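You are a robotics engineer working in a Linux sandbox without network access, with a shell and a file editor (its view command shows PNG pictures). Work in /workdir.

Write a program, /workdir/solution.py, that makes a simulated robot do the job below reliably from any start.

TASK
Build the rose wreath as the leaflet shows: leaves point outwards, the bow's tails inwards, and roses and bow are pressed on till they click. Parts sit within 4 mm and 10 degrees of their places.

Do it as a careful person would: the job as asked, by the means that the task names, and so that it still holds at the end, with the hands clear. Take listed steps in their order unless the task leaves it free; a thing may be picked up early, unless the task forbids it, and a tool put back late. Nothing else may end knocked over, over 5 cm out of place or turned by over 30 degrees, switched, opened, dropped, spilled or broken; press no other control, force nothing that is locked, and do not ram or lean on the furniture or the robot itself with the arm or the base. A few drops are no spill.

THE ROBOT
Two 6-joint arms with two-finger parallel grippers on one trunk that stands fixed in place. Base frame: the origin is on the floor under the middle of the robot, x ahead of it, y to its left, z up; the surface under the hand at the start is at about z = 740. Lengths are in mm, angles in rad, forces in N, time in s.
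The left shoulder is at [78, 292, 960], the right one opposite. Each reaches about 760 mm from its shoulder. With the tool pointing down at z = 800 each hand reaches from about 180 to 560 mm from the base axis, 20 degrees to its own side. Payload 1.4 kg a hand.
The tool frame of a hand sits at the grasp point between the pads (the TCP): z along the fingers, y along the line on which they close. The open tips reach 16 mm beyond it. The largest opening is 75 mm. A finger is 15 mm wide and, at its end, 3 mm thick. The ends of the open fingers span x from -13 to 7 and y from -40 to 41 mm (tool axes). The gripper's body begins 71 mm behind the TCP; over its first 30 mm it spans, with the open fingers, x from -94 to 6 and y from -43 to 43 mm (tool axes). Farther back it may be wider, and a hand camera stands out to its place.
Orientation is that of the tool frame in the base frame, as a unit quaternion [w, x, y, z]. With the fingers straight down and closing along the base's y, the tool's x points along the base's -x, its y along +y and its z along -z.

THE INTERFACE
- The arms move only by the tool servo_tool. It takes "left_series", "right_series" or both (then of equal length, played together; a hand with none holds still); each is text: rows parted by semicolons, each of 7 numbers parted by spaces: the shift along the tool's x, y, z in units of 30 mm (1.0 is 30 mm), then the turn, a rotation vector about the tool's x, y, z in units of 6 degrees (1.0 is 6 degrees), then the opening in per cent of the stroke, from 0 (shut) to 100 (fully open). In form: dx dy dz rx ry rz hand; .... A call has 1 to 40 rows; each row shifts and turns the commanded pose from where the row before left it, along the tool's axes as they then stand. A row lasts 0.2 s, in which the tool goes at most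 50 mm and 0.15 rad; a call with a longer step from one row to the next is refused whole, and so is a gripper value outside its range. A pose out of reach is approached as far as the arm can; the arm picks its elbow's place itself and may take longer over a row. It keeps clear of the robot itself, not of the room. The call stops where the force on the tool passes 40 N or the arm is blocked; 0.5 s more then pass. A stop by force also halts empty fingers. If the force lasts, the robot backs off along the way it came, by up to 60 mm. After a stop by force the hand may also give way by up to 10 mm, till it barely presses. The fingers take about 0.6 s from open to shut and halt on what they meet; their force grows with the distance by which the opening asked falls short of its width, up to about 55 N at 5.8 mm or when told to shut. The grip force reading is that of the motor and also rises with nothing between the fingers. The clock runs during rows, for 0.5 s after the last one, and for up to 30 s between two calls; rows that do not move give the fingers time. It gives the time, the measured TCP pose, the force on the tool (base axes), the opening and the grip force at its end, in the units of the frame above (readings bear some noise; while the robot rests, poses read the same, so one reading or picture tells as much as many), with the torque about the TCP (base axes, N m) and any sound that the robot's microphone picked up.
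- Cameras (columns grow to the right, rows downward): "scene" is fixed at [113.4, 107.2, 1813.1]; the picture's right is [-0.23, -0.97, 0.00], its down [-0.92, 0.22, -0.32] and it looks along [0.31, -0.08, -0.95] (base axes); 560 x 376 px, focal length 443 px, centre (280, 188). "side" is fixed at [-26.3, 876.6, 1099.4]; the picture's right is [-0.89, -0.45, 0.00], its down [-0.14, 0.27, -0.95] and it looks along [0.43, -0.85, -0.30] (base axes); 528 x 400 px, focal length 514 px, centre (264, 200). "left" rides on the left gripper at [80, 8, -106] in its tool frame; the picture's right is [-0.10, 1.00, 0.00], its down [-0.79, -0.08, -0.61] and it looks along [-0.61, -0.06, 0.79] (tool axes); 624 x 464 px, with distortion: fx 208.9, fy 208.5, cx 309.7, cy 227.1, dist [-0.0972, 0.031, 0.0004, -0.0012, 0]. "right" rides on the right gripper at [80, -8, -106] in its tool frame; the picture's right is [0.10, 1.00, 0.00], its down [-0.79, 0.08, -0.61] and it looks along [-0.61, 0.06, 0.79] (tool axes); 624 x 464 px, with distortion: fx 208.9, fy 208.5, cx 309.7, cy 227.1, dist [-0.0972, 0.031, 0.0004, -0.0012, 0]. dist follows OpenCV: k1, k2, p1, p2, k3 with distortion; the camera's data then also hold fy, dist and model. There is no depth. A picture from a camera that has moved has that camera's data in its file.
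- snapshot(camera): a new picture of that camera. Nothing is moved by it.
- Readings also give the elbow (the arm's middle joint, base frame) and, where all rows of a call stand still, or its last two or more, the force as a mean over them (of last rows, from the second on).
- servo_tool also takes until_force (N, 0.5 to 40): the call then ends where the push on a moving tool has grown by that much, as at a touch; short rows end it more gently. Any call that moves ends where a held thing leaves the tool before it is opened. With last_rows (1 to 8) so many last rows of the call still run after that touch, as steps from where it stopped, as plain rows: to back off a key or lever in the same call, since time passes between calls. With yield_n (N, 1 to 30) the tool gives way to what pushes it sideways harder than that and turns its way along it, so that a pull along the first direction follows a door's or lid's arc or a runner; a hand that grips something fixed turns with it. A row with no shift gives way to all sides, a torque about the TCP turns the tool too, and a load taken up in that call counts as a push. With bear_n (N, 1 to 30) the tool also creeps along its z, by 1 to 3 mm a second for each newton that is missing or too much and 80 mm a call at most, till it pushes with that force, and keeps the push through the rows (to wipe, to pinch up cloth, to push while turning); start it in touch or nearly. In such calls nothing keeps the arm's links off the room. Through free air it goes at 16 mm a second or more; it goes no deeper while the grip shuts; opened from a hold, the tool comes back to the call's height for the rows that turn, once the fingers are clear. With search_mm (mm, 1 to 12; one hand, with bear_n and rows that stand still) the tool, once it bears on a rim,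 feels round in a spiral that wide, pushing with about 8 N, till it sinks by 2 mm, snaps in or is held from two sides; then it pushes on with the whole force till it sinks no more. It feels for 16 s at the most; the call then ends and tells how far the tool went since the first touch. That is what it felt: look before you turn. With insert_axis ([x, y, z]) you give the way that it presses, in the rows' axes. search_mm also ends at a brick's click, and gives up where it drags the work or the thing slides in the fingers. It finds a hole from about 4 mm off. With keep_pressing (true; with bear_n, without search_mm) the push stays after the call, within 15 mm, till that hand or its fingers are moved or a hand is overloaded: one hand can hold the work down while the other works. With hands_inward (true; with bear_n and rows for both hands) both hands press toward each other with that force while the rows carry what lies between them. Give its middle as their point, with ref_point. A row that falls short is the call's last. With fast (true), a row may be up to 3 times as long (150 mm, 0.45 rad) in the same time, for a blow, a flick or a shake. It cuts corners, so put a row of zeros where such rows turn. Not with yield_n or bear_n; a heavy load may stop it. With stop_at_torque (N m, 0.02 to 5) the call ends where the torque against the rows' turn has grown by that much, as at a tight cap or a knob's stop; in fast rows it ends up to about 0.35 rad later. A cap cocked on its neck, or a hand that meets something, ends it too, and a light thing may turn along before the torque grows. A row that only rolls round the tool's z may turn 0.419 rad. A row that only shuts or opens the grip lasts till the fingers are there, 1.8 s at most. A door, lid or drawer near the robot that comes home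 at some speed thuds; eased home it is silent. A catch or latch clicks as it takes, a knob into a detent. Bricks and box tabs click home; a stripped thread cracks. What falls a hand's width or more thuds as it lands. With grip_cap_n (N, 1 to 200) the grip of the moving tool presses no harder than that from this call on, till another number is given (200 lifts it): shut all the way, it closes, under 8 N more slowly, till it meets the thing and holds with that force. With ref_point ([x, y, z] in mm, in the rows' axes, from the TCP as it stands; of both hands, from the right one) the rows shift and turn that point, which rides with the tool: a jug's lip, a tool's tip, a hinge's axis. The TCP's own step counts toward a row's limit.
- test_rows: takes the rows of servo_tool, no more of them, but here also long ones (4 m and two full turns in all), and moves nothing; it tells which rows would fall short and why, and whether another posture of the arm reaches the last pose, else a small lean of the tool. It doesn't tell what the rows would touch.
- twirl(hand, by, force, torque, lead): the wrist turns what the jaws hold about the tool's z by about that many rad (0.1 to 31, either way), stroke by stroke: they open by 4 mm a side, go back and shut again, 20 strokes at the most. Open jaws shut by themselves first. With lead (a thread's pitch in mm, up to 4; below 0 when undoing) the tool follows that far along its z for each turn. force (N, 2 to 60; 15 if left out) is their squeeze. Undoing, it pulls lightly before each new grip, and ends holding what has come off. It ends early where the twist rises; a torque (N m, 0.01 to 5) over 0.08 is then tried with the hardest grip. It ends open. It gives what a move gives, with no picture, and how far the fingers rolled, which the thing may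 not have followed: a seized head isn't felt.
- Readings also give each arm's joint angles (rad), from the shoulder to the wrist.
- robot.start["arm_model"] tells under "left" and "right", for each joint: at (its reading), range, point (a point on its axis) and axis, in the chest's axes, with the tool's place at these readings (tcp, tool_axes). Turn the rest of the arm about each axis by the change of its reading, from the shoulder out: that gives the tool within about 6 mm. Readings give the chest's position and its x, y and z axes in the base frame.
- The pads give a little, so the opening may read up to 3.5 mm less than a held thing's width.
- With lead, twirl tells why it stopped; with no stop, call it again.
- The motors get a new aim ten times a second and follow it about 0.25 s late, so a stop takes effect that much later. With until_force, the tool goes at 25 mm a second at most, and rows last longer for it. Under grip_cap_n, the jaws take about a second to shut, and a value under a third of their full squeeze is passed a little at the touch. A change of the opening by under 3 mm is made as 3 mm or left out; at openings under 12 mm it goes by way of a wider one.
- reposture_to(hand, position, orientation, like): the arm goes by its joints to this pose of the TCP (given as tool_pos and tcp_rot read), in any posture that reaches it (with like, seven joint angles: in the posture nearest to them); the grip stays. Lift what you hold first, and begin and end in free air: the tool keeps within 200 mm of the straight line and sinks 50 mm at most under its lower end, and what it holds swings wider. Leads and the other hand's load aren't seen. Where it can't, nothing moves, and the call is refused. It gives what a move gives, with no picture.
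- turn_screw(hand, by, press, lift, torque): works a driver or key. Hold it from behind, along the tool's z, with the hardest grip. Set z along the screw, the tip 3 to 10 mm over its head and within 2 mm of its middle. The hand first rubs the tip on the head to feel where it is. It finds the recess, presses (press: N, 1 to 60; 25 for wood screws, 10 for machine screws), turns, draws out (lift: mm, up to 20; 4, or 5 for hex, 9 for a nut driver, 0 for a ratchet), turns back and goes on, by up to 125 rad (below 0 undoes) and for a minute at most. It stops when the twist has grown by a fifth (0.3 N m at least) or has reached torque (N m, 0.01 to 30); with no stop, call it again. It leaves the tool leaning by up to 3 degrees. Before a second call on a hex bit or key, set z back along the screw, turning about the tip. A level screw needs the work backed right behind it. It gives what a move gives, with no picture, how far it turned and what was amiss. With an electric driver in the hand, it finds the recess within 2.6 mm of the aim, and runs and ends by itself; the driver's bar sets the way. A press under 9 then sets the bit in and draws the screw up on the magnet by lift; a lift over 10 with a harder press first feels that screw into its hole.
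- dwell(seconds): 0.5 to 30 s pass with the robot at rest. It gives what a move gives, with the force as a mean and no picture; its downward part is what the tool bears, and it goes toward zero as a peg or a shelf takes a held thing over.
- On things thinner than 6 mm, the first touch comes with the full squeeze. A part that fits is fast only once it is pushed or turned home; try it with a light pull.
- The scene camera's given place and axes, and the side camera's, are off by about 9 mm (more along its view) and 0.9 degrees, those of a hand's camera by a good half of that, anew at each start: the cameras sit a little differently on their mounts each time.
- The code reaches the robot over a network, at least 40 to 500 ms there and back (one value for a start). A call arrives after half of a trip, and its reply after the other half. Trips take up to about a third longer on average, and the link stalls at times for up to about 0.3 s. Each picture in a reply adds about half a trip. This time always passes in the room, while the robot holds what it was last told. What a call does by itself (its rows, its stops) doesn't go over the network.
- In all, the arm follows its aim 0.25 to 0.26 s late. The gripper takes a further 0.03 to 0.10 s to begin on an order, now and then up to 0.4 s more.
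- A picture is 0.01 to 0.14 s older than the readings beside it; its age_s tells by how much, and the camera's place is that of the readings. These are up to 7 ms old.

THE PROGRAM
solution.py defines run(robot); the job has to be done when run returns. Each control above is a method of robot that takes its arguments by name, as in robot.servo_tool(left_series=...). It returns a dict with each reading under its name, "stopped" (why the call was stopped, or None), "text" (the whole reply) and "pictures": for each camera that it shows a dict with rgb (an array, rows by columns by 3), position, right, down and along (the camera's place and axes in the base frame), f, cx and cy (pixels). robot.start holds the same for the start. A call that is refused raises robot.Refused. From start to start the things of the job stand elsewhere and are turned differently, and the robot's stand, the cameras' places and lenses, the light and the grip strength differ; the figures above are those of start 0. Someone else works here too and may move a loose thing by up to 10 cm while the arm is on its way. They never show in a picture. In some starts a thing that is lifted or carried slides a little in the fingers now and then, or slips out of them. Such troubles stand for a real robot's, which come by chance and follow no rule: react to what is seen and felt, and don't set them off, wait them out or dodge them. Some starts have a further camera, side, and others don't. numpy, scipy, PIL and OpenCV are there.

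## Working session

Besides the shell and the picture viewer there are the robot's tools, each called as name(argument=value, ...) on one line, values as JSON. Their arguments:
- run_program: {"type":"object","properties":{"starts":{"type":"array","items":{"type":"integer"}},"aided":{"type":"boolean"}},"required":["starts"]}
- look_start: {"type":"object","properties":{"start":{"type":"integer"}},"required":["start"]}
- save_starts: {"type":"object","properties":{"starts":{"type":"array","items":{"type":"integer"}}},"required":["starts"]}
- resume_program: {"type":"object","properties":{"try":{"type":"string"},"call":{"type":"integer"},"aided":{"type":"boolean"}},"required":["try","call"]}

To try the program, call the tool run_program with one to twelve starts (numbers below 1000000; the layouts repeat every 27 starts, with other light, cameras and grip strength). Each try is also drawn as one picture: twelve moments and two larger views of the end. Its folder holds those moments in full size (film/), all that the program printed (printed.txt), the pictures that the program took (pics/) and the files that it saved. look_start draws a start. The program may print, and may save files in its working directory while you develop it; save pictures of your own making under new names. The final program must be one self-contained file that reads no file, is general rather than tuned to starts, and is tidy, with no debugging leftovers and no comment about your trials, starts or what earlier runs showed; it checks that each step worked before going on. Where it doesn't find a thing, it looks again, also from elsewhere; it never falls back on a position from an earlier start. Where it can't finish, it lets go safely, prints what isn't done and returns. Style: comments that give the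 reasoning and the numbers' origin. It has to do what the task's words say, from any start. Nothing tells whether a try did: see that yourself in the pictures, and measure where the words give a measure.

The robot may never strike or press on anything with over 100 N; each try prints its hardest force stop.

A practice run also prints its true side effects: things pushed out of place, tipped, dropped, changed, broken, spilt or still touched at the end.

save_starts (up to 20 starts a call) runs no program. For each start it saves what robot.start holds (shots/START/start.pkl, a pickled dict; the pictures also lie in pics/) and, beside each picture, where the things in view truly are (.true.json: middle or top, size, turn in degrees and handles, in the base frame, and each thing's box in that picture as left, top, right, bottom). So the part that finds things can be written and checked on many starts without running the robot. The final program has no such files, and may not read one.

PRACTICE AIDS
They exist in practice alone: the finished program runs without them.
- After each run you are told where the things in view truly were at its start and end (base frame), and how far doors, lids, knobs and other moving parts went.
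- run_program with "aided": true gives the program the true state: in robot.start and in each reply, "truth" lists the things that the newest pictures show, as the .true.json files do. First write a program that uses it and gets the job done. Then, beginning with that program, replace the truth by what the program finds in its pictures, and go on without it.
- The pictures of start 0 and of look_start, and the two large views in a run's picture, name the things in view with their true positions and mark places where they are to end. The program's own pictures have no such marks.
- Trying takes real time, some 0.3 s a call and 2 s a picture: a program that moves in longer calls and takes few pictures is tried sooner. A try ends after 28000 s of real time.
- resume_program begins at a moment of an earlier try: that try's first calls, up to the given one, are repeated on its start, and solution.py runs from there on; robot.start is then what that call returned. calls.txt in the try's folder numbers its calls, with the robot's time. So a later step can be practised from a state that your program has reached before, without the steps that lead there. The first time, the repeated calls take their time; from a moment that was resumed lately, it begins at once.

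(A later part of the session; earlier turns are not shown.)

View /workdir/tmp/a.png

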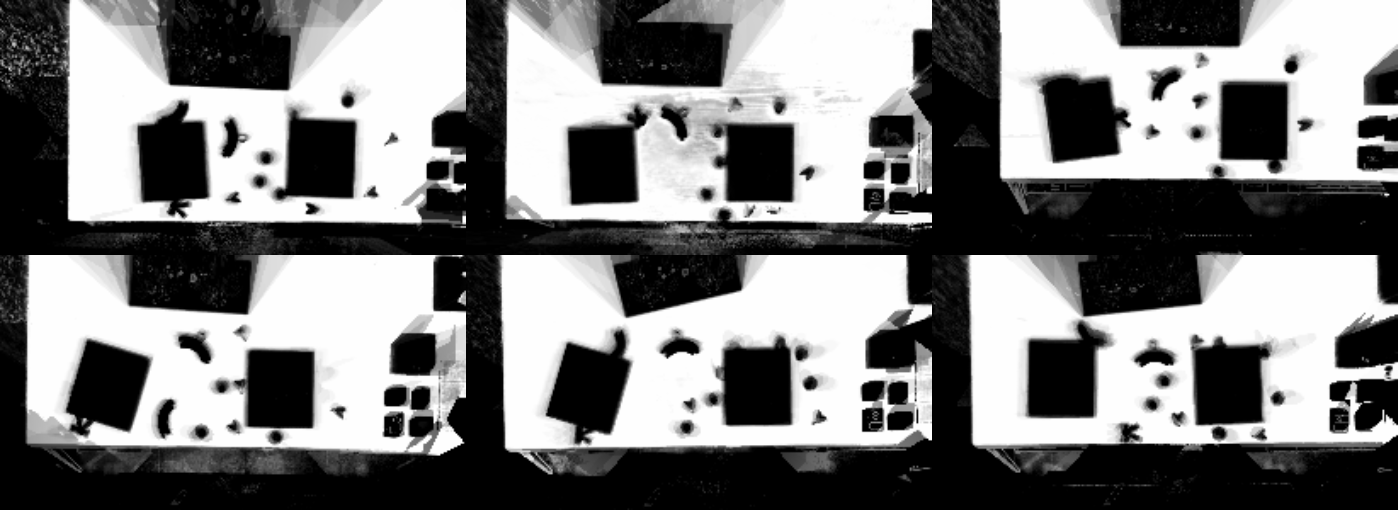

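```bash
cd /workdir && ls && wc -l src/* && cat exps/x.py && cat src/fa_find.py
```

```text
ba.py
ba_run.py
build.py
cal1.py
cal2.py
cal3.py
check.py
dev.py
ed.py
exps
findtest.py
fing.py
fit_leaf.py
fit_rb.py
kin0.py
leaves.py
lib.py
log.sh
montage.py
pics
plot.py
raw.py
reach.py
reach2.py
rect.py
roses.py
runs
seen.py
shapefit.py
shapes0.py
shots
solution.py
src
src_old1
src_old2
start0
tmp
truth.py
v.py
views.py
wit.py
   192 src/a_base.py
   195 src/b_arm.py
   319 src/c_vision.py
   141 src/d_shapes.py
   128 src/e_calib.py
   107 src/f_space.py
   182 src/fa_find.py
   201 src/g_grasps.py
   263 src/h_bench.py
   142 src/i_wreath.py
   206 src/j_fitting.py
   276 src/k_build.py
  2352 total
STOP=lambda b:True
# ---------------------------------------------------------------- finding the parts

ARCS, ROSES = ("looped", "plain"), ("orange", "white")
NAMES = {"looped": "looped arc", "plain": "plain arc", "leaf": "leaf", "orange": "orange rose", "white": "white rose", "bow": "bow"}
FOUND, SURE = 0.53, 0.63  # qualities of a find: the right part and pose get 0.6 to 0.85, anything else 0.55 at most
STOCK = {"looped": 1, "plain": 3, "bow": 1, "orange": 3, "white": 3, "leaf": 5}
# The tilts about its y, in degrees, in which a part stays on a flat top or (the leaf, upright) in a slot.
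RESTS = {"looped": [0], "plain": [0], "bow": [0], "leaf": [34, 34, 0], "orange": [0, 64, 180], "white": [0, 64, 180]}


def slotted(shape, T):
    """Only a slot keeps a leaf upright."""
    return (shape is SHAPES["leaf"]) & (T[..., 2, 2] > 0.98)


def resting(shape, R, places, ground):
    """Poses with these turns, their middles over these places, lowered onto the ground."""
    T = stack(R, at_height(places, 0)) @ pose(None, -shape.middle)
    world = spread_out(T, shape.sparse)
    T[:, 2, 3] += np.where(slotted(shape, T), ground.under(T[:, :3, 3]) - T[:, 2, 3], (ground.under(world) - world[..., 2]).max(1))
    return T


def best_views(views, point, count):
    """The pictures that show a point largest, and from different sides."""
    views = [view for view in views if view.sees(point + circle(12, 0, 4))[1].all()]
    offsets = np.array([view.T[:3, 3] - point for view in views]).reshape(-1, 3)
    worth, chosen = np.array([view.focal[0] for view in views]) / np.linalg.norm(offsets, axis=1), []
    for _ in range(min(count, len(views))):
        chosen.append(worth.argmax())
        worth *= ramp(np.linalg.norm(unit(offsets) - unit(offsets[chosen[-1]]), axis=1), -0.2, 0.7)
        worth[chosen] = 0
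    return [views[i] for i in chosen]


def cover(shape, views, point, blur):
    """A function that rates many poses at once, in pictures blurred by so many mm.

    Half is for the shape lying on its colours, and half for their ending where it does, in twelve directions."""
    corners, ways, layers = thin(shape.vertices[np.unique(shape.faces[shape.painted])], 6), circle(1, 0)[:, :2].astype(np.float32), []
    for view in views:
        scale = view.focal[0] / np.linalg.norm(view.T[:3, 3] - point)
        either = np.max([view.paint(name) for name in shape.spots], 0)
        # One piece of a thing may hide another, so any of its colours counts for something; hidden pixels tell nothing.
        images = [either] + [cv2.addWeighted(either, 0.6, view.paint(name), 0.4, 0) for name in shape.spots]
        images = [cv2.GaussianBlur(np.where(view.hidden, np.uint8(110), image), (0, 0), max(0.3, blur * scale)) for image in images]
        layers.append((view, images, ways * ((1 + blur) * scale + 0.7)))

    def score(T):
        total = 0
        for view, (either, *images), steps in layers:
            local = inv(view.T) @ T
            total += sum(sample(image, view.pixels(spread_out(local, points))).sum(1) for image, points in zip(images, shape.spots.values())) / 70
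            pixels = view.pixels(spread_out(local, corners)).astype(np.float32)
            ends = np.take_along_axis(pixels, (ways @ pixels.transpose(0, 2, 1)).argmax(2)[..., None], 1)
            total += (sample(either, ends - steps) - sample(either, ends + steps)).mean(1)
        return total / (2 * 255 * len(views))

    return score


def search(kinds, point, reach, views, ground, hints=()):
    """The part that best explains the pictures near a point: its quality from 0 to 1, its kind and its pose.

    Random poses are scored by the colours under them, the best are bred for a few rounds, and the last ones are fitted."""
    rng, shape, count = np.random.default_rng(1), SHAPES[kinds[-1]], 1800
    tilts = np.outer(rng.choice(RESTS[kinds[0]], count) * DEG, [0, 1, 0])
    leans = rng.normal(size=(count, 3)) * rng.choice([0, 0, 0.2, 0.3 if kinds[0] in ARCS else 0.8], (count, 1))
    R = Rotation.from_rotvec(np.outer(rng.uniform(0, 2 * np.pi, count), UP)) * Rotation.from_rotvec(leans) * Rotation.from_rotvec(tilts)
    T = resting(shape, R.as_matrix(), point[:2] + rng.uniform(-reach, reach, (count, 2)), ground)
    keys = np.array([[0, 0, 0], [0, 0, 30]]) if kinds[0] in ROSES else thin(shape.sparse, 30)
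    size = np.linalg.norm(shape.sparse - shape.middle, axis=1).mean()
    for step, kept in ((4, 20), (3, 14), (2.2, 10), (1.5, 7), (1, 6), (0, 5)):
        scores = cover(shape, views, point, 0.7 * step)(T)
        lowered = resting(shape, T[:, :3, :3], spread_out(T, shape.middle[None])[:, 0, :2], ground)
        scores -= np.minimum(0.008 * np.abs(T - lowered)[:, 2, 3], 0.04 if kinds[0] == "leaf" else 0.2)
        places, tilts, best = spread_out(T, keys), tilt_of(T), []
        for _ in range(kept):
            best.append(scores.argmax())
            # The survivors are to differ from each other, in their tilts too.
            scores -= np.linalg.norm(places - places[best[-1]], axis=2).mean(1) < 9
            scores -= (np.abs(tilts - tilts[best[-1]]) < 0.5) * (0.2 if kinds[0] in ROSES else 0.02)
        T = T[best]
        if step:
            moves = rng.normal(size=(kept, 50, 6)) * step * np.r_[1, 1, 0.7, 0.8 / size, 0.8 / size, 1.2 / size]
            moves[:, 0] = 0
            middles = spread_out(T, shape.middle[None])
            R = Rotation.from_rotvec(moves[..., 3:].reshape(-1, 3)).as_matrix().reshape(kept, -1, 3, 3) @ T[:, None, :3, :3]
            T = stack(R, middles + moves[..., :3]).reshape(-1, 4, 4) @ pose(None, -shape.middle)
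            if kinds[0] in ARCS:  # an arc may also slide along its ring
                T = T @ stack(Rotation.from_rotvec(np.outer(rng.permutation(moves[..., 0].ravel()) / 35 * moves.any(2).ravel(), UP)).as_matrix(), 0 * UP)
    sharp, found = cover(shape, views, point, 0), []
    T = T[sharp(T) > sharp(T).max() - (0.25 if kinds[0] in ROSES else 0.08)]
    for kind in kinds:
        guesses = [Guess(SHAPES[kind], start, loose(3, 3 / size), views[:4]) for start in [*T, *hints]]
        for guess in guesses:
            fit([guess], (6, 4, 3, 2, 2), [loose(0.7, 0.002)] * len(guess.views))
        qualities = np.sqrt([guess.share for guess in guesses] * np.maximum(sharp(np.array([guess.T for guess in guesses])), 0))
        found.append((qualities.max(), guesses[qualities.argmax()], kind))
        search.last = [(round(float(q), 2), kind[0], round(np.nan_to_num(tilt_of(g.T)) / DEG)) for q, g in zip(qualities, guesses)]  #DEV
    # Two kinds of arc differ only in pegs, slots and loop: the right one has more of its outline on edges.
    _, guess, kind = max(found, key=lambda each: each[1].met.sum())
    return max(each[0] for each in found), kind, guess.T


class Colours:
    """For each spot of the table, how well the pictures agree that something of each colour lies on it."""

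    def __init__(self, views, ground):
        self.spots = grid(np.arange(130, 860, 5), np.arange(-700, 760, 5)).reshape(146, -1, 2)
        level = ground.under(self.spots)
        points = np.array([np.dstack([self.spots, np.minimum(level, BOARD_TOP) + height]) for height in (7, 14, 21)])
        totals, weights = np.zeros(points.shape[:3] + (len(PAINTS),)), np.full(points.shape[:3], 0.15)
        for view in views:
            pixels, seen = view.sees(points)
            weight = seen * view.focal[0] / np.linalg.norm(points - view.T[:3, 3], axis=3)
            totals += weight[..., None] * sample(np.dstack([view.paint(name) for name in PAINTS]), pixels) / 255
            weights += weight
        self.maps = ramp((totals / weights[..., None]).max(0), 0.2, 1) * ((level < BOARD_TOP + 10) & ground.table[ground.cells(self.spots)])[..., None]

    def erase(self, points, radius):
        near = np.zeros(self.spots.shape[:2], np.uint8)
        for x, y in ((points[:, :2] - self.spots[0, 0]) / 5).round().astype(int).tolist():
            cv2.circle(near, (y, x), round(radius / 5), 1, -1)
        self.maps[near > 0] = 0

    def peak(self, paint, size):
        heat = cv2.GaussianBlur(self.maps[..., PAINTS.index(paint)], (0, 0), size / 5)
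        return heat.max(), self.spots[np.unravel_index(heat.argmax(), heat.shape)]


def map_table(views, boards):
    """The heights of the boards and of all tall things: whatever no picture sees the bare top through."""
    ground = Heights().including([(BOARD, lying(place)) for place in boards])
    step, levels = 5, np.arange(0, 330, 15)
    spots = ground.CORNER + ground.CELL * np.moveaxis(np.indices(ground.SIZE // step), 0, 2) * step
    points = np.array([np.dstack([spots, np.full(spots.shape[:2], TABLE + level)]) for level in levels], np.float32)
    empty = np.zeros(points.shape[:3], np.uint8)
    for view in views:
        bare = np.uint8(255) * (view.paint("wood") > 128)
        for place in boards:
            BOARD.draw(view, lying(place), bare, value=255)
        pixels, seen = view.sees(points)
        empty += seen & (sample(cv2.erode(bare, np.ones((3, 3))), pixels) > 128)
    _, labels, sizes, _ = cv2.connectedComponentsWithStats(cv2.morphologyEx(empty[0], cv2.MORPH_OPEN, np.ones((3, 3))), connectivity=4)
    table = cv2.fillConvexPoly(np.zeros_like(empty[0]), cv2.convexHull(cv2.findNonZero(np.uint8(labels == 1 + sizes[1:, -1].argmax()))), 1)
    tall = np.cumprod(empty == 0, 0).sum(0).astype(np.float32) * levels[1] * table
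    tall[spots[..., 0] < boards[:, 0].min() - BOARD_HALF[0] - 40] = 0
    # The parts' own blobs are lower and narrower than this; they are found and mapped one by one.
    tall = cv2.morphologyEx(tall * (tall > 50), cv2.MORPH_OPEN, np.ones((3, 3)))
    # Wood-coloured print lets a picture see through a thing, so dents are filled.
    tall = cv2.dilate(np.where(tall > 0, cv2.morphologyEx(tall, cv2.MORPH_CLOSE, np.ones((1, 25))), 0), np.ones((3, 3)))
    spread = [cv2.resize(image, tuple(ground.SIZE[::-1]), interpolation=cv2.INTER_NEAREST) for image in (tall, table)]
    return Heights(np.maximum(ground.top, TABLE + spread[0]).astype(np.float32), spread[1] > 0)


def find_parts(views, ground, known, missing, closer, add):
    """Look in the pictures for the missing parts, beside the known things; the big ones come first.

    known and missing give the present lists, closer takes near pictures of a point, and add notes a find."""
    colours = Colours([view.behind(known()) for view in views], ground)
    for doubtful, (kinds, paint, size) in itertools.product((False, True), (
            (ARCS, "green", 20), (["bow"], "red", 12), (["orange"], "orange", 11), (["white"], "white", 11), (["leaf"], "green", 10))):
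        left = copy.deepcopy(colours)
        for _ in range(sum(kind in kinds for kind in missing()) + 3):
            if not set(kinds) & set(missing()):
                break
            for shape, T in known():
                left.erase(apply(T, shape.sparse), 8)
            heat, spot = left.peak(paint, size)
            if heat < (0.12 if kinds is not ARCS else 0.3):
                break
            point = np.r_[spot, ground.under(spot) + 13]
            left.erase(point[None], 2 * size)
            things, some = [(shape, T) for shape, T in known() if np.linalg.norm(apply(T, shape.middle) - point) < 190], []
            with contextlib.suppress(Trouble):
                some = [view.behind(things) for view in (closer(point, 3) if doubtful else best_views(views, point, 5))]
            quality, kind, T = search(kinds, point, 35 if kinds is ARCS else 16, some, ground.including(things)) if len(some) > 1 else (0, None, None)
            say("  find", kind, spot, "heat %.2f quality %.2f" % (heat, quality), "close" * doubtful, getattr(search, "last", 0))  #DEV
            mark(some * doubtful, "find %.2f" % quality, (kind, T))  #DEV
            if quality > (FOUND if doubtful else SURE) and kind in missing():
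                add(kind, T)
```

```bash
cd /workdir && cat src/c_vision.py src/d_shapes.py
```

```text
# ---------------------------------------------------------------- pictures

PAINTS = ("green", "red", "orange", "white")


def ramp(x, zero, one):
    return np.clip((x - zero) / (one - zero), 0, 1)


def camera_pose(picture):
    axes = np.array([picture["right"], picture["down"], picture["along"]]).T
    return pose(Rotation.from_matrix(axes).as_matrix(), picture["position"])


def sample(image, pixels):
    """An image's values between its pixels."""
    flat = np.reshape(pixels, (-1, 2)).astype(np.float32)
    width = min(max(len(flat), 1), 4096)
    padded = np.resize(flat, (len(flat) // width + 1, width, 2))
    values = cv2.remap(image, padded, None, cv2.INTER_LINEAR, borderMode=cv2.BORDER_REPLICATE)
    return values.reshape(-1, *image.shape[2:])[:len(flat)].reshape(np.shape(pixels)[:-1] + image.shape[2:]).astype(np.float32)


class View:
    """One picture, the pose of its camera, and how much each pixel looks like each material."""

    def __init__(self, picture, T=None, wood=(0.19, -0.33), board=0.63):
        self.picture, self.rgb = picture, picture["rgb"]
        self.size = np.array(self.rgb.shape[1::-1])
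        self.focal = np.array([picture["f"], picture.get("fy", picture["f"])])
        self.centre = np.array([picture["cx"], picture["cy"]])
        self.dist = np.array(picture.get("dist", [0] * 5), float)
        self.T = camera_pose(picture) if T is None else T
        self.hidden = np.zeros(self.rgb.shape[:2], np.uint8)
        # Log colour ratios do not change with brightness; the bare table top sets their zero, which removes the cast.
        log = np.log(cv2.GaussianBlur(self.rgb.astype(np.float32), (0, 0), 0.6) + 5)
        red, blue, light = log[..., 0] - log[..., 1], log[..., 2] - log[..., 1], log[..., 1]
        table = (red > 0.04) & (red < 0.4) & (red - blue > 0.3) & (blue > -0.75) & (light > 4.2)
        self.wood = (np.median(red[table]), np.median(blue[table])) if table.mean() > 0.03 else wood
        self.tint = (np.dstack([red - self.wood[0], blue - self.wood[1], light]) * 4096).astype(np.int16)
        self.board = board  # how much bluer than the table a board is
        self.paints = {}

    def like(self, names, pixels):
        """For each material named, how much these pixels look like it, from 0 to 1."""
        red, blue, light = np.moveaxis(sample(self.tint, pixels) / 4096, -1, 0)
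        rules = {
            "green": lambda: ramp(red + 0.45 * np.clip(blue, 0, 1), -0.12, -0.36),
            "orange": lambda: ramp(red, 0.15, 0.45) * ramp(blue, -0.1, -0.5),
            "red": lambda: ramp(red, 0.3, 0.7) * ramp(blue, -0.1, 0.15),
            "grey": lambda: ramp(blue, 0.12, 0.26) * ramp(np.abs(red + 0.2), 0.3, 0.17) * ramp(light, 3.3, 3.9),
            "white": lambda: rules["grey"]() * ramp(blue - red - self.board, -0.025, -0.07),
            "wood": lambda: ramp(np.hypot(red, blue), 0.22, 0.12),
            "brass": lambda: ramp(red - blue, -0.25, 0.3),
            # The rest only serve to find edges along a row of pixels.
            "black": lambda: -light,
            "greens": lambda: rules["green"]() * (1 + ramp(red, -0.7, -1.15)),  # a leaf's is deeper than an arc's
            "dark": lambda: ramp(light - light.max(-1, keepdims=True), -0.25, -0.7),
            "any": lambda: np.stack([(blue - red) / 0.16, light / 0.9, red / 0.5], -1)}
        return [rules[name]() for name in names]

    def board_tints(self, points):
        """How much bluer than the table the grey at these points is."""
        pixels, seen = self.sees(points)
        red, blue, _ = sample(self.tint, pixels).T / 4096
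        return (blue - red)[seen & (self.like(["grey"], pixels)[0] > 0.9)]

    def paint(self, name):
        """The same for the whole picture, from 0 to 255."""
        if name not in self.paints:
            self.paints[name] = (255 * self.like([name], np.indices(self.size).T)[0]).astype(np.uint8)
        return self.paints[name]

    def pixels(self, local):
        """Pixels of points given in the camera's own frame."""
        xy = local[..., :2] / np.maximum(local[..., 2:], 1.0)
        x, y = xy[..., 0], xy[..., 1]
        r2 = np.minimum(x * x + y * y, 6.0)
        k1, k2, p1, p2, _ = self.dist
        bent = xy * (1 + r2 * (k1 + k2 * r2))[..., None]
        bent += np.stack([2 * p1 * x * y + p2 * (r2 + 2 * x * x), p1 * (r2 + 2 * y * y) + 2 * p2 * x * y], -1)
        return bent * self.focal + self.centre

    def project(self, points):
        return self.pixels((np.asarray(points, float) - self.T[:3, 3]) @ self.T[:3, :3])

    def rays(self, pixels):
        K = np.array([[self.focal[0], 0, self.centre[0]], [0, self.focal[1], self.centre[1]], [0, 0, 1]])
        xy = cv2.undistortPointsIter(np.reshape(pixels, (-1, 1, 2)).astype(float), K, self.dist, None, None,
                                     (cv2.TERM_CRITERIA_COUNT, 20, 0))[:, 0]
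        return unit(np.c_[xy, np.ones(len(xy))] @ self.T[:3, :3].T)

    def on_plane(self, pixels, height):
        rays = self.rays(pixels)
        return self.T[:3, 3] + rays * ((height - self.T[2, 3]) / np.minimum(rays[:, 2:], -1e-3))

    def inside(self, pixels, border=2):
        return ((pixels > border) & (pixels < self.size - 1 - border)).all(-1)

    def shows(self, pixels, border=2):
        return self.inside(pixels, border) & (sample(self.hidden, pixels) == 0)

    def sees(self, points):
        """The pixels of points, and whether the picture shows them."""
        local = (np.asarray(points, np.float32) - self.T[:3, 3].astype(np.float32)) @ self.T[:3, :3].astype(np.float32)
        pixels = self.pixels(local)
        return pixels, self.shows(pixels) & (local[..., 2] > 20)

    def behind(self, things):
        """A copy in which these shapes, each with its pose, count as hidden."""
        view, cover = copy.copy(self), np.zeros_like(self.hidden)
        for shape, T in things:
            shape.draw(self, T, cover, value=255)
        view.hidden = self.hidden | cv2.dilate(cover, cv2.getStructuringElement(cv2.MORPH_ELLIPSE, (5, 5)))
        return view


def thin(points, spacing):
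    return points[np.unique(np.round(points / spacing), axis=0, return_index=True)[1]]


class Shape:
    """A rigid thing as triangle meshes, each of one material, from which its outline in any view follows."""

    def __init__(self, pieces, spacing=2.0):
        self.materials = sorted({material for material, _, _ in pieces})
        self.convex = len(pieces) == 1
        offsets = np.cumsum([0] + [len(points) for _, points, _ in pieces])
        self.vertices = np.vstack([points for _, points, _ in pieces]).astype(float)
        self.faces = np.vstack([np.array(faces) + offset for (_, _, faces), offset in zip(pieces, offsets)])
        self.face_material = np.concatenate([[self.materials.index(m)] * len(faces) for m, _, faces in pieces])
        self.inlaid = np.isin(np.array(self.materials)[self.face_material], ["brass", "dark"])  # always seen on top
        self.painted = np.isin(np.array(self.materials)[self.face_material], PAINTS)
        corners = self.vertices[self.faces]
        self.middles = corners.mean(1)
        self.normals = unit(np.cross(corners[:, 1] - corners[:, 0], corners[:, 2] - corners[:, 0]))
        sides = {}
        for face, triangle in enumerate(self.faces):
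            for a, b in zip(triangle, np.roll(triangle, 1)):
                sides.setdefault((min(a, b), max(a, b)), []).append(face)
        marks = []  # points along every edge that can be an outline: an open border or a fold
        for (a, b), faces in sides.items():
            if len(faces) == 1 or self.normals[faces[0]] @ self.normals[faces[1]] < 0.9999:
                count = max(1, round(np.linalg.norm(self.vertices[a] - self.vertices[b]) / spacing))
                marks += [(a, b, (i + 0.5) / count, faces[0], faces[-1]) for i in range(count)]
        a, b, share, first, second = (np.array(column) for column in zip(*marks))
        along = self.vertices[b] - self.vertices[a]
        self.marks, self.mark_faces = self.vertices[a] + along * share[:, None], np.c_[first, second]
        self.tangents = unit(along)
        self.lengths = np.linalg.norm(along, axis=1) / np.maximum(1, np.round(np.linalg.norm(along, axis=1) / spacing))
        self.middle = (self.vertices.min(0) + self.vertices.max(0)) / 2

    def surface(self):
        """Points about 1.5 mm apart all over the faces."""
        points = [self.vertices]
        for a, b, c in self.vertices[self.faces]:
            count = int(max(np.linalg.norm(b - a), np.linalg.norm(c - a))) + 1
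            u, v = np.mgrid[:count + 1, :count + 1].reshape(2, -1, 1) / count
            points.append((a + u * (b - a) + v * (c - a))[(u + v)[:, 0] < 1.001])
        return thin(np.vstack(points), 1.5)

    def sparse(self):
        return thin(self.surface, 5.0)

    def spots(self):
        """For each coloured material, points spread evenly over its faces."""
        a, b, c = self.vertices[self.faces].transpose(1, 0, 2)
        areas = np.linalg.norm(np.cross(b - a, c - a), axis=1) * self.painted
        faces = np.searchsorted(np.cumsum(areas), (np.arange(70) + 0.5) / 70 * areas.sum())
        points = np.einsum("nk,nki->ni", np.random.default_rng(0).dirichlet([0.7] * 3, 70), self.vertices[self.faces[faces]])
        return {self.materials[m]: points[self.face_material[faces] == m] for m in np.unique(self.face_material[faces])}

    def draw(self, view, T, image, corner=(0, 0), scale=1.0, value=None):
        """Paint the shape, far faces first; a pixel gets its material's number, counted from 1."""
        local = apply(inv(view.T) @ T, self.vertices)
        pixels = np.clip((view.pixels(local) - corner) * scale * 16, -1e5, 1e5).round().astype(np.int32)[self.faces]
        depth = np.linalg.norm(local, axis=1)[self.faces].mean(1)
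        order = np.argsort(self.inlaid * 1000.0 - depth)
        for face in order[(local[:, 2] > 5)[self.faces[order]].all(1)]:
            cv2.fillConvexPoly(image, pixels[face], value or int(self.face_material[face]) + 1, cv2.LINE_8, 4)
        return image

    def outline(self, view, T):
        """Visible outline marks: their numbers, pixels, outward normals and materials."""
        to_camera = inv(view.T) @ T
        eye = inv(to_camera)[:3, 3]
        facing = (((eye - self.middles) * self.normals).sum(1) > 0)[self.mark_faces]
        chosen = np.flatnonzero((facing[:, 0] != facing[:, 1]) | (self.mark_faces[:, 0] == self.mark_faces[:, 1]))
        local = apply(to_camera, self.marks[chosen])
        pixels = view.pixels(local)
        seen = view.inside(pixels) & (local[:, 2] > 15)
        chosen, local, pixels = chosen[seen], local[seen], pixels[seen]
        if not len(chosen):
            return chosen, pixels, pixels, chosen
        faces = self.mark_faces[chosen, 0]
        tangents = self.tangents[chosen]
        along = unit(view.pixels(local + 0.1 * tangents @ to_camera[:3, :3].T) - pixels)
        normals = along[:, ::-1] * [1, -1]
        inward = unit(self.middles[faces] - self.marks[chosen]) @ to_camera[:3, :3].T
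        normals *= -np.sign(((view.pixels(local + 0.1 * inward) - pixels) * normals).sum(1))[:, None]
        materials = self.face_material[faces]
        if self.convex:
            return chosen, pixels, normals, materials
        corner, scale = pixels.min(0) - 4, 3.0
        image = self.draw(view, T, np.zeros(((pixels.max(0) + 4 - corner) * scale).astype(int)[::-1], np.uint8), corner, scale)
        inner, outer = (image[tuple(((pixels + step * normals - corner) * scale).round().astype(int).T[::-1])] for step in (-0.4, 1.0))
        seen = (inner == materials + 1) & (outer != inner)
        return chosen[seen], pixels[seen], normals[seen], materials[seen]


def find_edges(view, material, pixels, normals, reach):
    """Along each normal, the offset in pixels at which the material ends, and how clearly it does."""
    steps = np.arange(-reach - 3, reach + 3.01, 0.5)
    lines = pixels[:, None] + steps[:, None] * normals[:, None]
    values, = view.like([{"white": "any", "green": "greens"}.get(material, material)], lines)  # white hardly differs from a board
    total = np.cumsum(np.concatenate([0 * values[:, :1], values], 1), 1)
    inner, outer = (total[:, 6:-7] - total[:, :-13]) / 6, (total[:, 13:] - total[:, 7:-6]) / 6
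    drop = inner - outer if values.ndim == 2 else np.minimum(np.linalg.norm(inner - outer, axis=2), 1.2) * 0.8
    best = np.argmax(drop * np.exp(-0.5 * (steps[6:-6] / reach) ** 2), 1)
    rows = np.arange(len(best))
    offset, clear = steps[6:-6][best], drop[rows, best]
    # The exact edge is where the colours just inside and just outside are mixed half and half.
    across = np.arange(-2.5, 2.51, 0.5)
    for _ in range(2):
        colours = sample(view.rgb, pixels[:, None] + (offset[:, None] + across)[..., None] * normals[:, None])
        outside, deep, near = colours[:, -3:].mean(1), colours[:, :3].mean(1), colours[:, 2:5].mean(1)
        inside = np.where((((near - outside) ** 2 - (deep - outside) ** 2).sum(1) > 0)[:, None], near, deep)  # a stem is only two pixels wide
        contrast = ((inside - outside) ** 2).sum(1)
        mix = ((colours - outside[:, None]) * (inside - outside)[:, None]).sum(2) / np.maximum(contrast, 1)[:, None]
        offset = offset + np.clip(np.clip(mix[:, 2:-2], -0.1, 1.1).sum(1) * 0.5 - 1.75, -1, 1)
    found = pixels + offset[:, None] * normals
    free = view.shows(found, 3) & view.shows(pixels)
    return offset, ramp(clear, 0.2, 0.55) * ramp(np.sqrt(contrast), 6, 25) * free, free


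def match(view, shape, T, reach):
    """Compare a shape's outline with a picture.

    Gives for each mark its place, the gradient (pixels per mm) of its move along the normal, the offset to the
    edge found, that edge's clearness, the mark's length in pixels and whether nothing hides it."""
    chosen, pixels, normals, materials = shape.outline(view, T)
    offsets, clear, free = np.zeros(len(chosen)), np.zeros(len(chosen)), np.zeros(len(chosen), bool)
    for number in np.unique(materials):
        own = materials == number
        offsets[own], clear[own], free[own] = find_edges(view, shape.materials[number], pixels[own], normals[own], reach)
    points = apply(T, shape.marks[chosen])
    moves = (view.project(points + 0.05 * np.eye(3)[:, None]) - pixels) / 0.05
    lengths = np.linalg.norm(np.einsum("kni,nk->ni", moves, shape.tangents[chosen] @ T[:3, :3].T), axis=1) * shape.lengths[chosen]
    return points, (moves * normals).sum(2).T, offsets, clear, lengths, free


class Guess:
    """A shape's pose while it is being fitted, with the covariance of its move about a pivot away from the expected pose."""

    def __init__(self, shape, T, spread, views=(), pivot=None, trust=None, expected=None):
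        self.shape, self.T, self.stiffness = shape, T, np.linalg.inv(spread)
        self.expected = T if expected is None else expected
        self.pivot = apply(T, shape.middle) if pivot is None else pivot
        self.views, self.trust = [copy.copy(view) for view in views], trust
        self.met, self.shown = np.zeros((2, len(views)))  # outline in each picture, in pixels: on an edge, and in all

    @property
    def surprise(self):
        """How far it lies from the expected pose, in standard deviations."""
        move = twist(self.expected, self.T, self.pivot)
        return np.sqrt(move @ self.stiffness @ move)

    @property
    def share(self):
        return self.met.sum() / max(self.shown.sum(), 10)

    @property
    def best_share(self):
        """The same in the picture that shows the most of it; others may show it edge on, or against its own colour."""
        return self.met.max() / max(self.shown[self.met.argmax()], 10)


def fit(guesses, reaches, doubts=(), ties=()):
    """Move shapes till their outlines lie on the edges in their pictures, which all have in the same order.

    With doubts, one covariance for each picture, the cameras move too.  A tie is the numbers of two shapes with the same
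    pivot, a frame on each and the covariance of the one in the other.  Gives what the pictures tell of the moves."""
    cameras = [Guess(None, view.T, doubt, pivot=view.T[:3, 3]) for view, doubt in zip(guesses[0].views, doubts)]
    unknowns = guesses + cameras
    places = np.arange(6 * len(unknowns)).reshape(-1, 6)
    for reach in reaches:
        told, g = np.zeros((places.size, places.size)), np.zeros(places.size)
        for own, guess in zip(places, guesses):
            for number, view in enumerate(guess.views):
                points, moves, offsets, clear, lengths, free = match(view, guess.shape, guess.T, reach)
                lengths = np.minimum(lengths, 6) * (guess.trust(apply(inv(guess.T), points)) if guess.trust else 1)
                J, where = np.c_[moves, np.cross(points - guess.pivot, moves)], own
                if cameras:
                    J, where = np.c_[J, -moves, np.cross(moves, points - cameras[number].pivot)], np.r_[own, places[len(guesses) + number]]
                # Marks within some 20 pixels of each other err alike, hence the small weight of one pixel's length.
                weights = 0.05 * lengths * clear / ((reach / 4) ** 2 + offsets ** 2)
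                told[np.ix_(where, where)] += J.T @ (J * weights[:, None])
                g[where] += J.T @ (weights * offsets)
                guess.met[number], guess.shown[number] = lengths * clear @ np.exp(-0.5 * offsets ** 2), lengths @ free
        for i, j, first, second, play in ties:
            A, B, pivot = guesses[i].T @ first, guesses[j].T @ second, guesses[i].pivot
            weight, J = np.linalg.inv(freedoms(A, pivot) @ play @ freedoms(A, pivot).T), np.zeros((6, places.size))
            J[:, places[i]], J[:, places[j]] = np.eye(6), -np.eye(6)
            told, g = told + J.T @ weight @ J, g + J.T @ weight @ twist(A, B, pivot)
        g += np.concatenate([each.stiffness @ twist(each.T, each.expected, each.pivot) for each in unknowns])
        for each, move in zip(unknowns, np.linalg.solve(told + block_diag(*(each.stiffness for each in unknowns)), g)[places]):
            each.T = nudge(each.T, move, each.pivot)
        for guess in guesses:
            for view, camera in zip(guess.views, cameras):
                view.T = camera.T
    return told


def loose(shift, turn):
    """A covariance from the spreads of shift and turn, each one number or three."""
    return np.diag(np.r_[np.ones(3) * shift, np.ones(3) * turn] ** 2)
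# ---------------------------------------------------------------- the things

def prism(material, *layers):
    """A closed mesh over convex polygons with equally many corners."""
    n, points, faces = len(layers[0]), np.vstack(layers).astype(float), []
    top = len(points) - n
    for low in range(0, top, n):
        for i in range(n):
            a, b = low + i, low + (i + 1) % n
            faces += [[a, b, b + n], [a, b + n, a + n]]
    for i in range(1, n - 1):
        faces += [[0, i + 1, i], [top, top + i, top + i + 1]]
    faces = np.array(faces)
    outward = (np.cross(points[faces[:, 0]], points[faces[:, 1]]) * points[faces[:, 2]]).sum() > 0
    return material, points, faces if outward else faces[:, ::-1]


def at_height(points, z):
    return np.c_[np.array(points), np.full(len(points), z)]


def circle(radius, z, corners=12, middle=(0, 0)):
    angles = np.arange(corners) * 2 * np.pi / corners
    return at_height(np.c_[np.cos(angles), np.sin(angles)] * radius + middle, z)


def block(material, low, high):
    corners = [[low[0], low[1]], [high[0], low[1]], [high[0], high[1]], [low[0], high[1]]]
    return prism(material, at_height(corners, low[2]), at_height(corners, high[2]))


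def polar(radius, degrees, ahead=0.0):
    return (rot_z(degrees * DEG) @ [radius, ahead, 0])[:2]


# All sizes were measured from close pictures of the parts.  An arc's frame is at the middle of the ring, on the
# underside, with the arc across its x: the dovetail is at -45 degrees, the socket at +45.
RING_IN, RING_OUT, RING_MID, RING_TOP = 63.0, 97.2, 80.0, 13.6
PEG_TOP, SLOT_RADIUS, TAB = 21.6, 87.0, 11.3
PEGS = {"looped": [0.0], "plain": [-23.1, 23.1]}
SLOTS = {"looped": [-28.2, 28.2], "plain": [0.0]}
BOARD_HALF = np.array([130.2, 115.3])


def arc_pieces(kind, covered=()):
    depth, pieces = 11.9, []
    rims = [[polar(np.sqrt(r * r - depth ** 2), 45, -depth)] + [polar(r, a) for a in (21.6, 8.6, -8.3, -21.2, -45)]
            for r in (RING_IN, RING_OUT)]
    for i in range(5):
        (near, far), ends = rims[0][i:i + 2], [np.arctan2(y, x) / DEG for x, y in rims[1][i:i + 2]]
        corners = [near] + [polar(RING_OUT, a) for a in np.linspace(*ends, 5)] + [far]
        pieces.append(prism("green", at_height(corners, 0), at_height(corners, RING_TOP)))

    def dovetail(chamfer, z):
        neck, head, length = 5.0 - chamfer, 8.5 - 1.5 * chamfer, 12.2 - chamfer
        return at_height([polar(RING_MID + u, -45, -v) for u, v in ((-neck, 0), (neck, 0), (head, length), (-head, length))], z)

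    pieces.append(prism("green", dovetail(1, 0), dovetail(0, 1.5), dovetail(0, RING_TOP - 1.5), dovetail(1, RING_TOP)))
    for side, radius, rim in ((-1, RING_IN, rims[0]), (1, RING_OUT, rims[1])):
        jaw = [polar(radius, 45), polar(RING_MID + side * 5.65, 45), polar(RING_MID + side * 9.55, 45, -depth), rim[0]]
        pieces.append(prism("green", at_height(jaw, 0), at_height(jaw, RING_TOP)))
    for angle in set(PEGS[kind]) - set(covered):
        layers = ((2.85, RING_TOP), (2.85, PEG_TOP - 1), (1.85, PEG_TOP))
        pieces.append(prism("brass", *(circle(r, z, 12, polar(RING_MID, angle)) for r, z in layers)))
    for angle in SLOTS[kind]:
        corners = [polar(SLOT_RADIUS + 1.75 * u, angle, 3.55 * v) for u, v in ((-1, -1), (1, -1), (1, 1), (-1, 1))]
        pieces.append(("dark", at_height(corners, RING_TOP + 0.02), [[0, 1, 2], [0, 2, 3]]))
    if kind == "looped":
        turn = np.linspace(-2.7, 2.7, 15)
        pieces.append(sheet("red", [at_height(np.c_[113 + 17 * np.cos(turn), 11.2 * np.sin(turn)], z) for z in (5, 12)]))
    return pieces


def sheet(material, grid):
    """An open mesh over a grid of points."""
    rows, columns = np.shape(grid)[:2]
    corners = [i * columns + j for i in range(rows - 1) for j in range(columns - 1)]
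    faces = [face for a in corners for face in ([a, a + columns, a + columns + 1], [a, a + columns + 1, a + 1])]
    return material, np.reshape(grid, (-1, 3)), faces


def leaf_pieces():
    """The frame is where the tab meets the collar, z up the stem and x towards the blades' tips."""
    pieces = [block("black", [-1.2, -2.95, -TAB], [1.2, 2.95, 0]), block("black", [-1.5, -3.45, 0], [1.5, 3.45, 8.5])]
    s = np.array([0, 0.08, 0.2, 0.34, 0.5, 0.66, 0.8, 0.92, 1])
    half = 9.39 * np.abs(np.sin(np.pi * s ** 0.85)) ** 0.83 + np.where(s == 0, 1.5, 0.15)
    rib = 7.49 + 27.25 * s - 16.24 * s * s + 1.59 * s * (1 - s) * (1 - 2 * s)
    blade = np.stack([np.c_[48.16 * s, k * half - 4 * s * (1 - s), rib + 0.14 * abs(k) * half] for k in (-1, 0, 1)], 1)
    blade = blade @ rot_z(0.32).T + [-1.07, 1.66, 0]
    return pieces + [sheet("green", blade * [1, side, 1]) for side in (-1, 1)]


def rose_pieces(colour):
    """The frame is at the mouth of the socket, z up through the flower."""
    profile = ((12.9, 7.6), (17.0, 15), (22.5, 19.3), (17.9, 27), (12.3, 30))
    return [prism("green", circle(13.1, 0, 20), circle(13.1, 7.6, 20)), prism(colour, *(circle(r, z, 20) for r, z in profile))]


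def bow_pieces():
    """The frame is at the mouth of the socket, z up, the tails towards -x."""
    knot = [(-6.8, 8), (-9.7, 18), (-6.8, 27), (0, 28), (6.8, 27), (9.7, 18), (6.8, 8)]
    loop = [(3, 16.8), (24.9, 8.4), (29.3, 11.1), (31.3, 16.5), (29.3, 22.7), (24.9, 25.8)]
    tail = [(-5.6, 2.9, 13.7, 4.6), (-18.4, 9.3, 13.6, 5.8), (-32.2, 16.2, 9.6, 7.3), (-46, 23, 13, 8.7)]
    pieces = [prism("red", circle(12.9, 0, 20), circle(12.9, 8, 20)), prism("red", *([[x, y, z] for x, z in knot] for y in (-7, 7)))]
    for side in (-1, 1):
        pieces.append(prism("red", *([[k * (3.4 + 0.276 * y), side * y, z] for y, z in loop] for k in (-1, 1))))
        pieces.append(sheet("red", [[[x + 0.42 * k * w, side * (y + 0.92 * k * w), z] for k in (-1, 1)] for x, y, z, w in tail]))
    return pieces


SHAPES = {"looped": Shape(arc_pieces("looped")), "plain": Shape(arc_pieces("plain")), "leaf": Shape(leaf_pieces(), 1.5),
          "orange": Shape(rose_pieces("orange")), "white": Shape(rose_pieces("white")), "bow": Shape(bow_pieces())}
BOARD = Shape([block("grey", [*-BOARD_HALF, 0], [*BOARD_HALF, BOARD_TOP - TABLE])], spacing=6)


@functools.lru_cache
def dressed(kind, roses):
    """An arc with roses, each given as its colour and angle.  They hide the pegs, and in their stead show how the ring is turned."""
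    seated = [(material, points + [*polar(RING_MID, angle), RING_TOP], faces) for colour, angle in roses for material, points, faces in rose_pieces(colour)]
    return Shape(arc_pieces(kind, [angle for _, angle in roses]) + seated)


def finger_piece(side):
    """One finger of a shut gripper in the tool frame: at each z its back, front, inner face and outer rib."""
    layers = ((12.8, -3.9, 6.6, 0.0, 2.8), (4, -13.2, 6.1, 0.1, 4.4), (-20, -34.3, 8.2, 1.3, 8.1),
              (-45, -56.2, 6.4, 2.8, 21.0), (-63.7, -94.4, 9.1, 3.1, 24.1))
    return prism("black", *(at_height(np.array([[back, inner], [front, inner], [front, outer], [back, inner + 2]]) * [1, side], z)
                            for z, back, front, inner, outer in layers))


def fingers(width):
    return [(material, points + [0, side * width / 2, 0], faces)
            for side in (-1, 1) for material, points, faces in [finger_piece(side)]]


@functools.lru_cache(maxsize=8)
def hand_shape(width):
    """What a hand hides in a picture: the fingers, the rail and the body."""
    half = max(50, width / 2 + 27)
    return Shape(fingers(width) + [block("black", [-95, -half, -85], [10, half, -57]),
                                   block("black", [-80, -35, -200], [-10, 35, -85])], spacing=50)
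```

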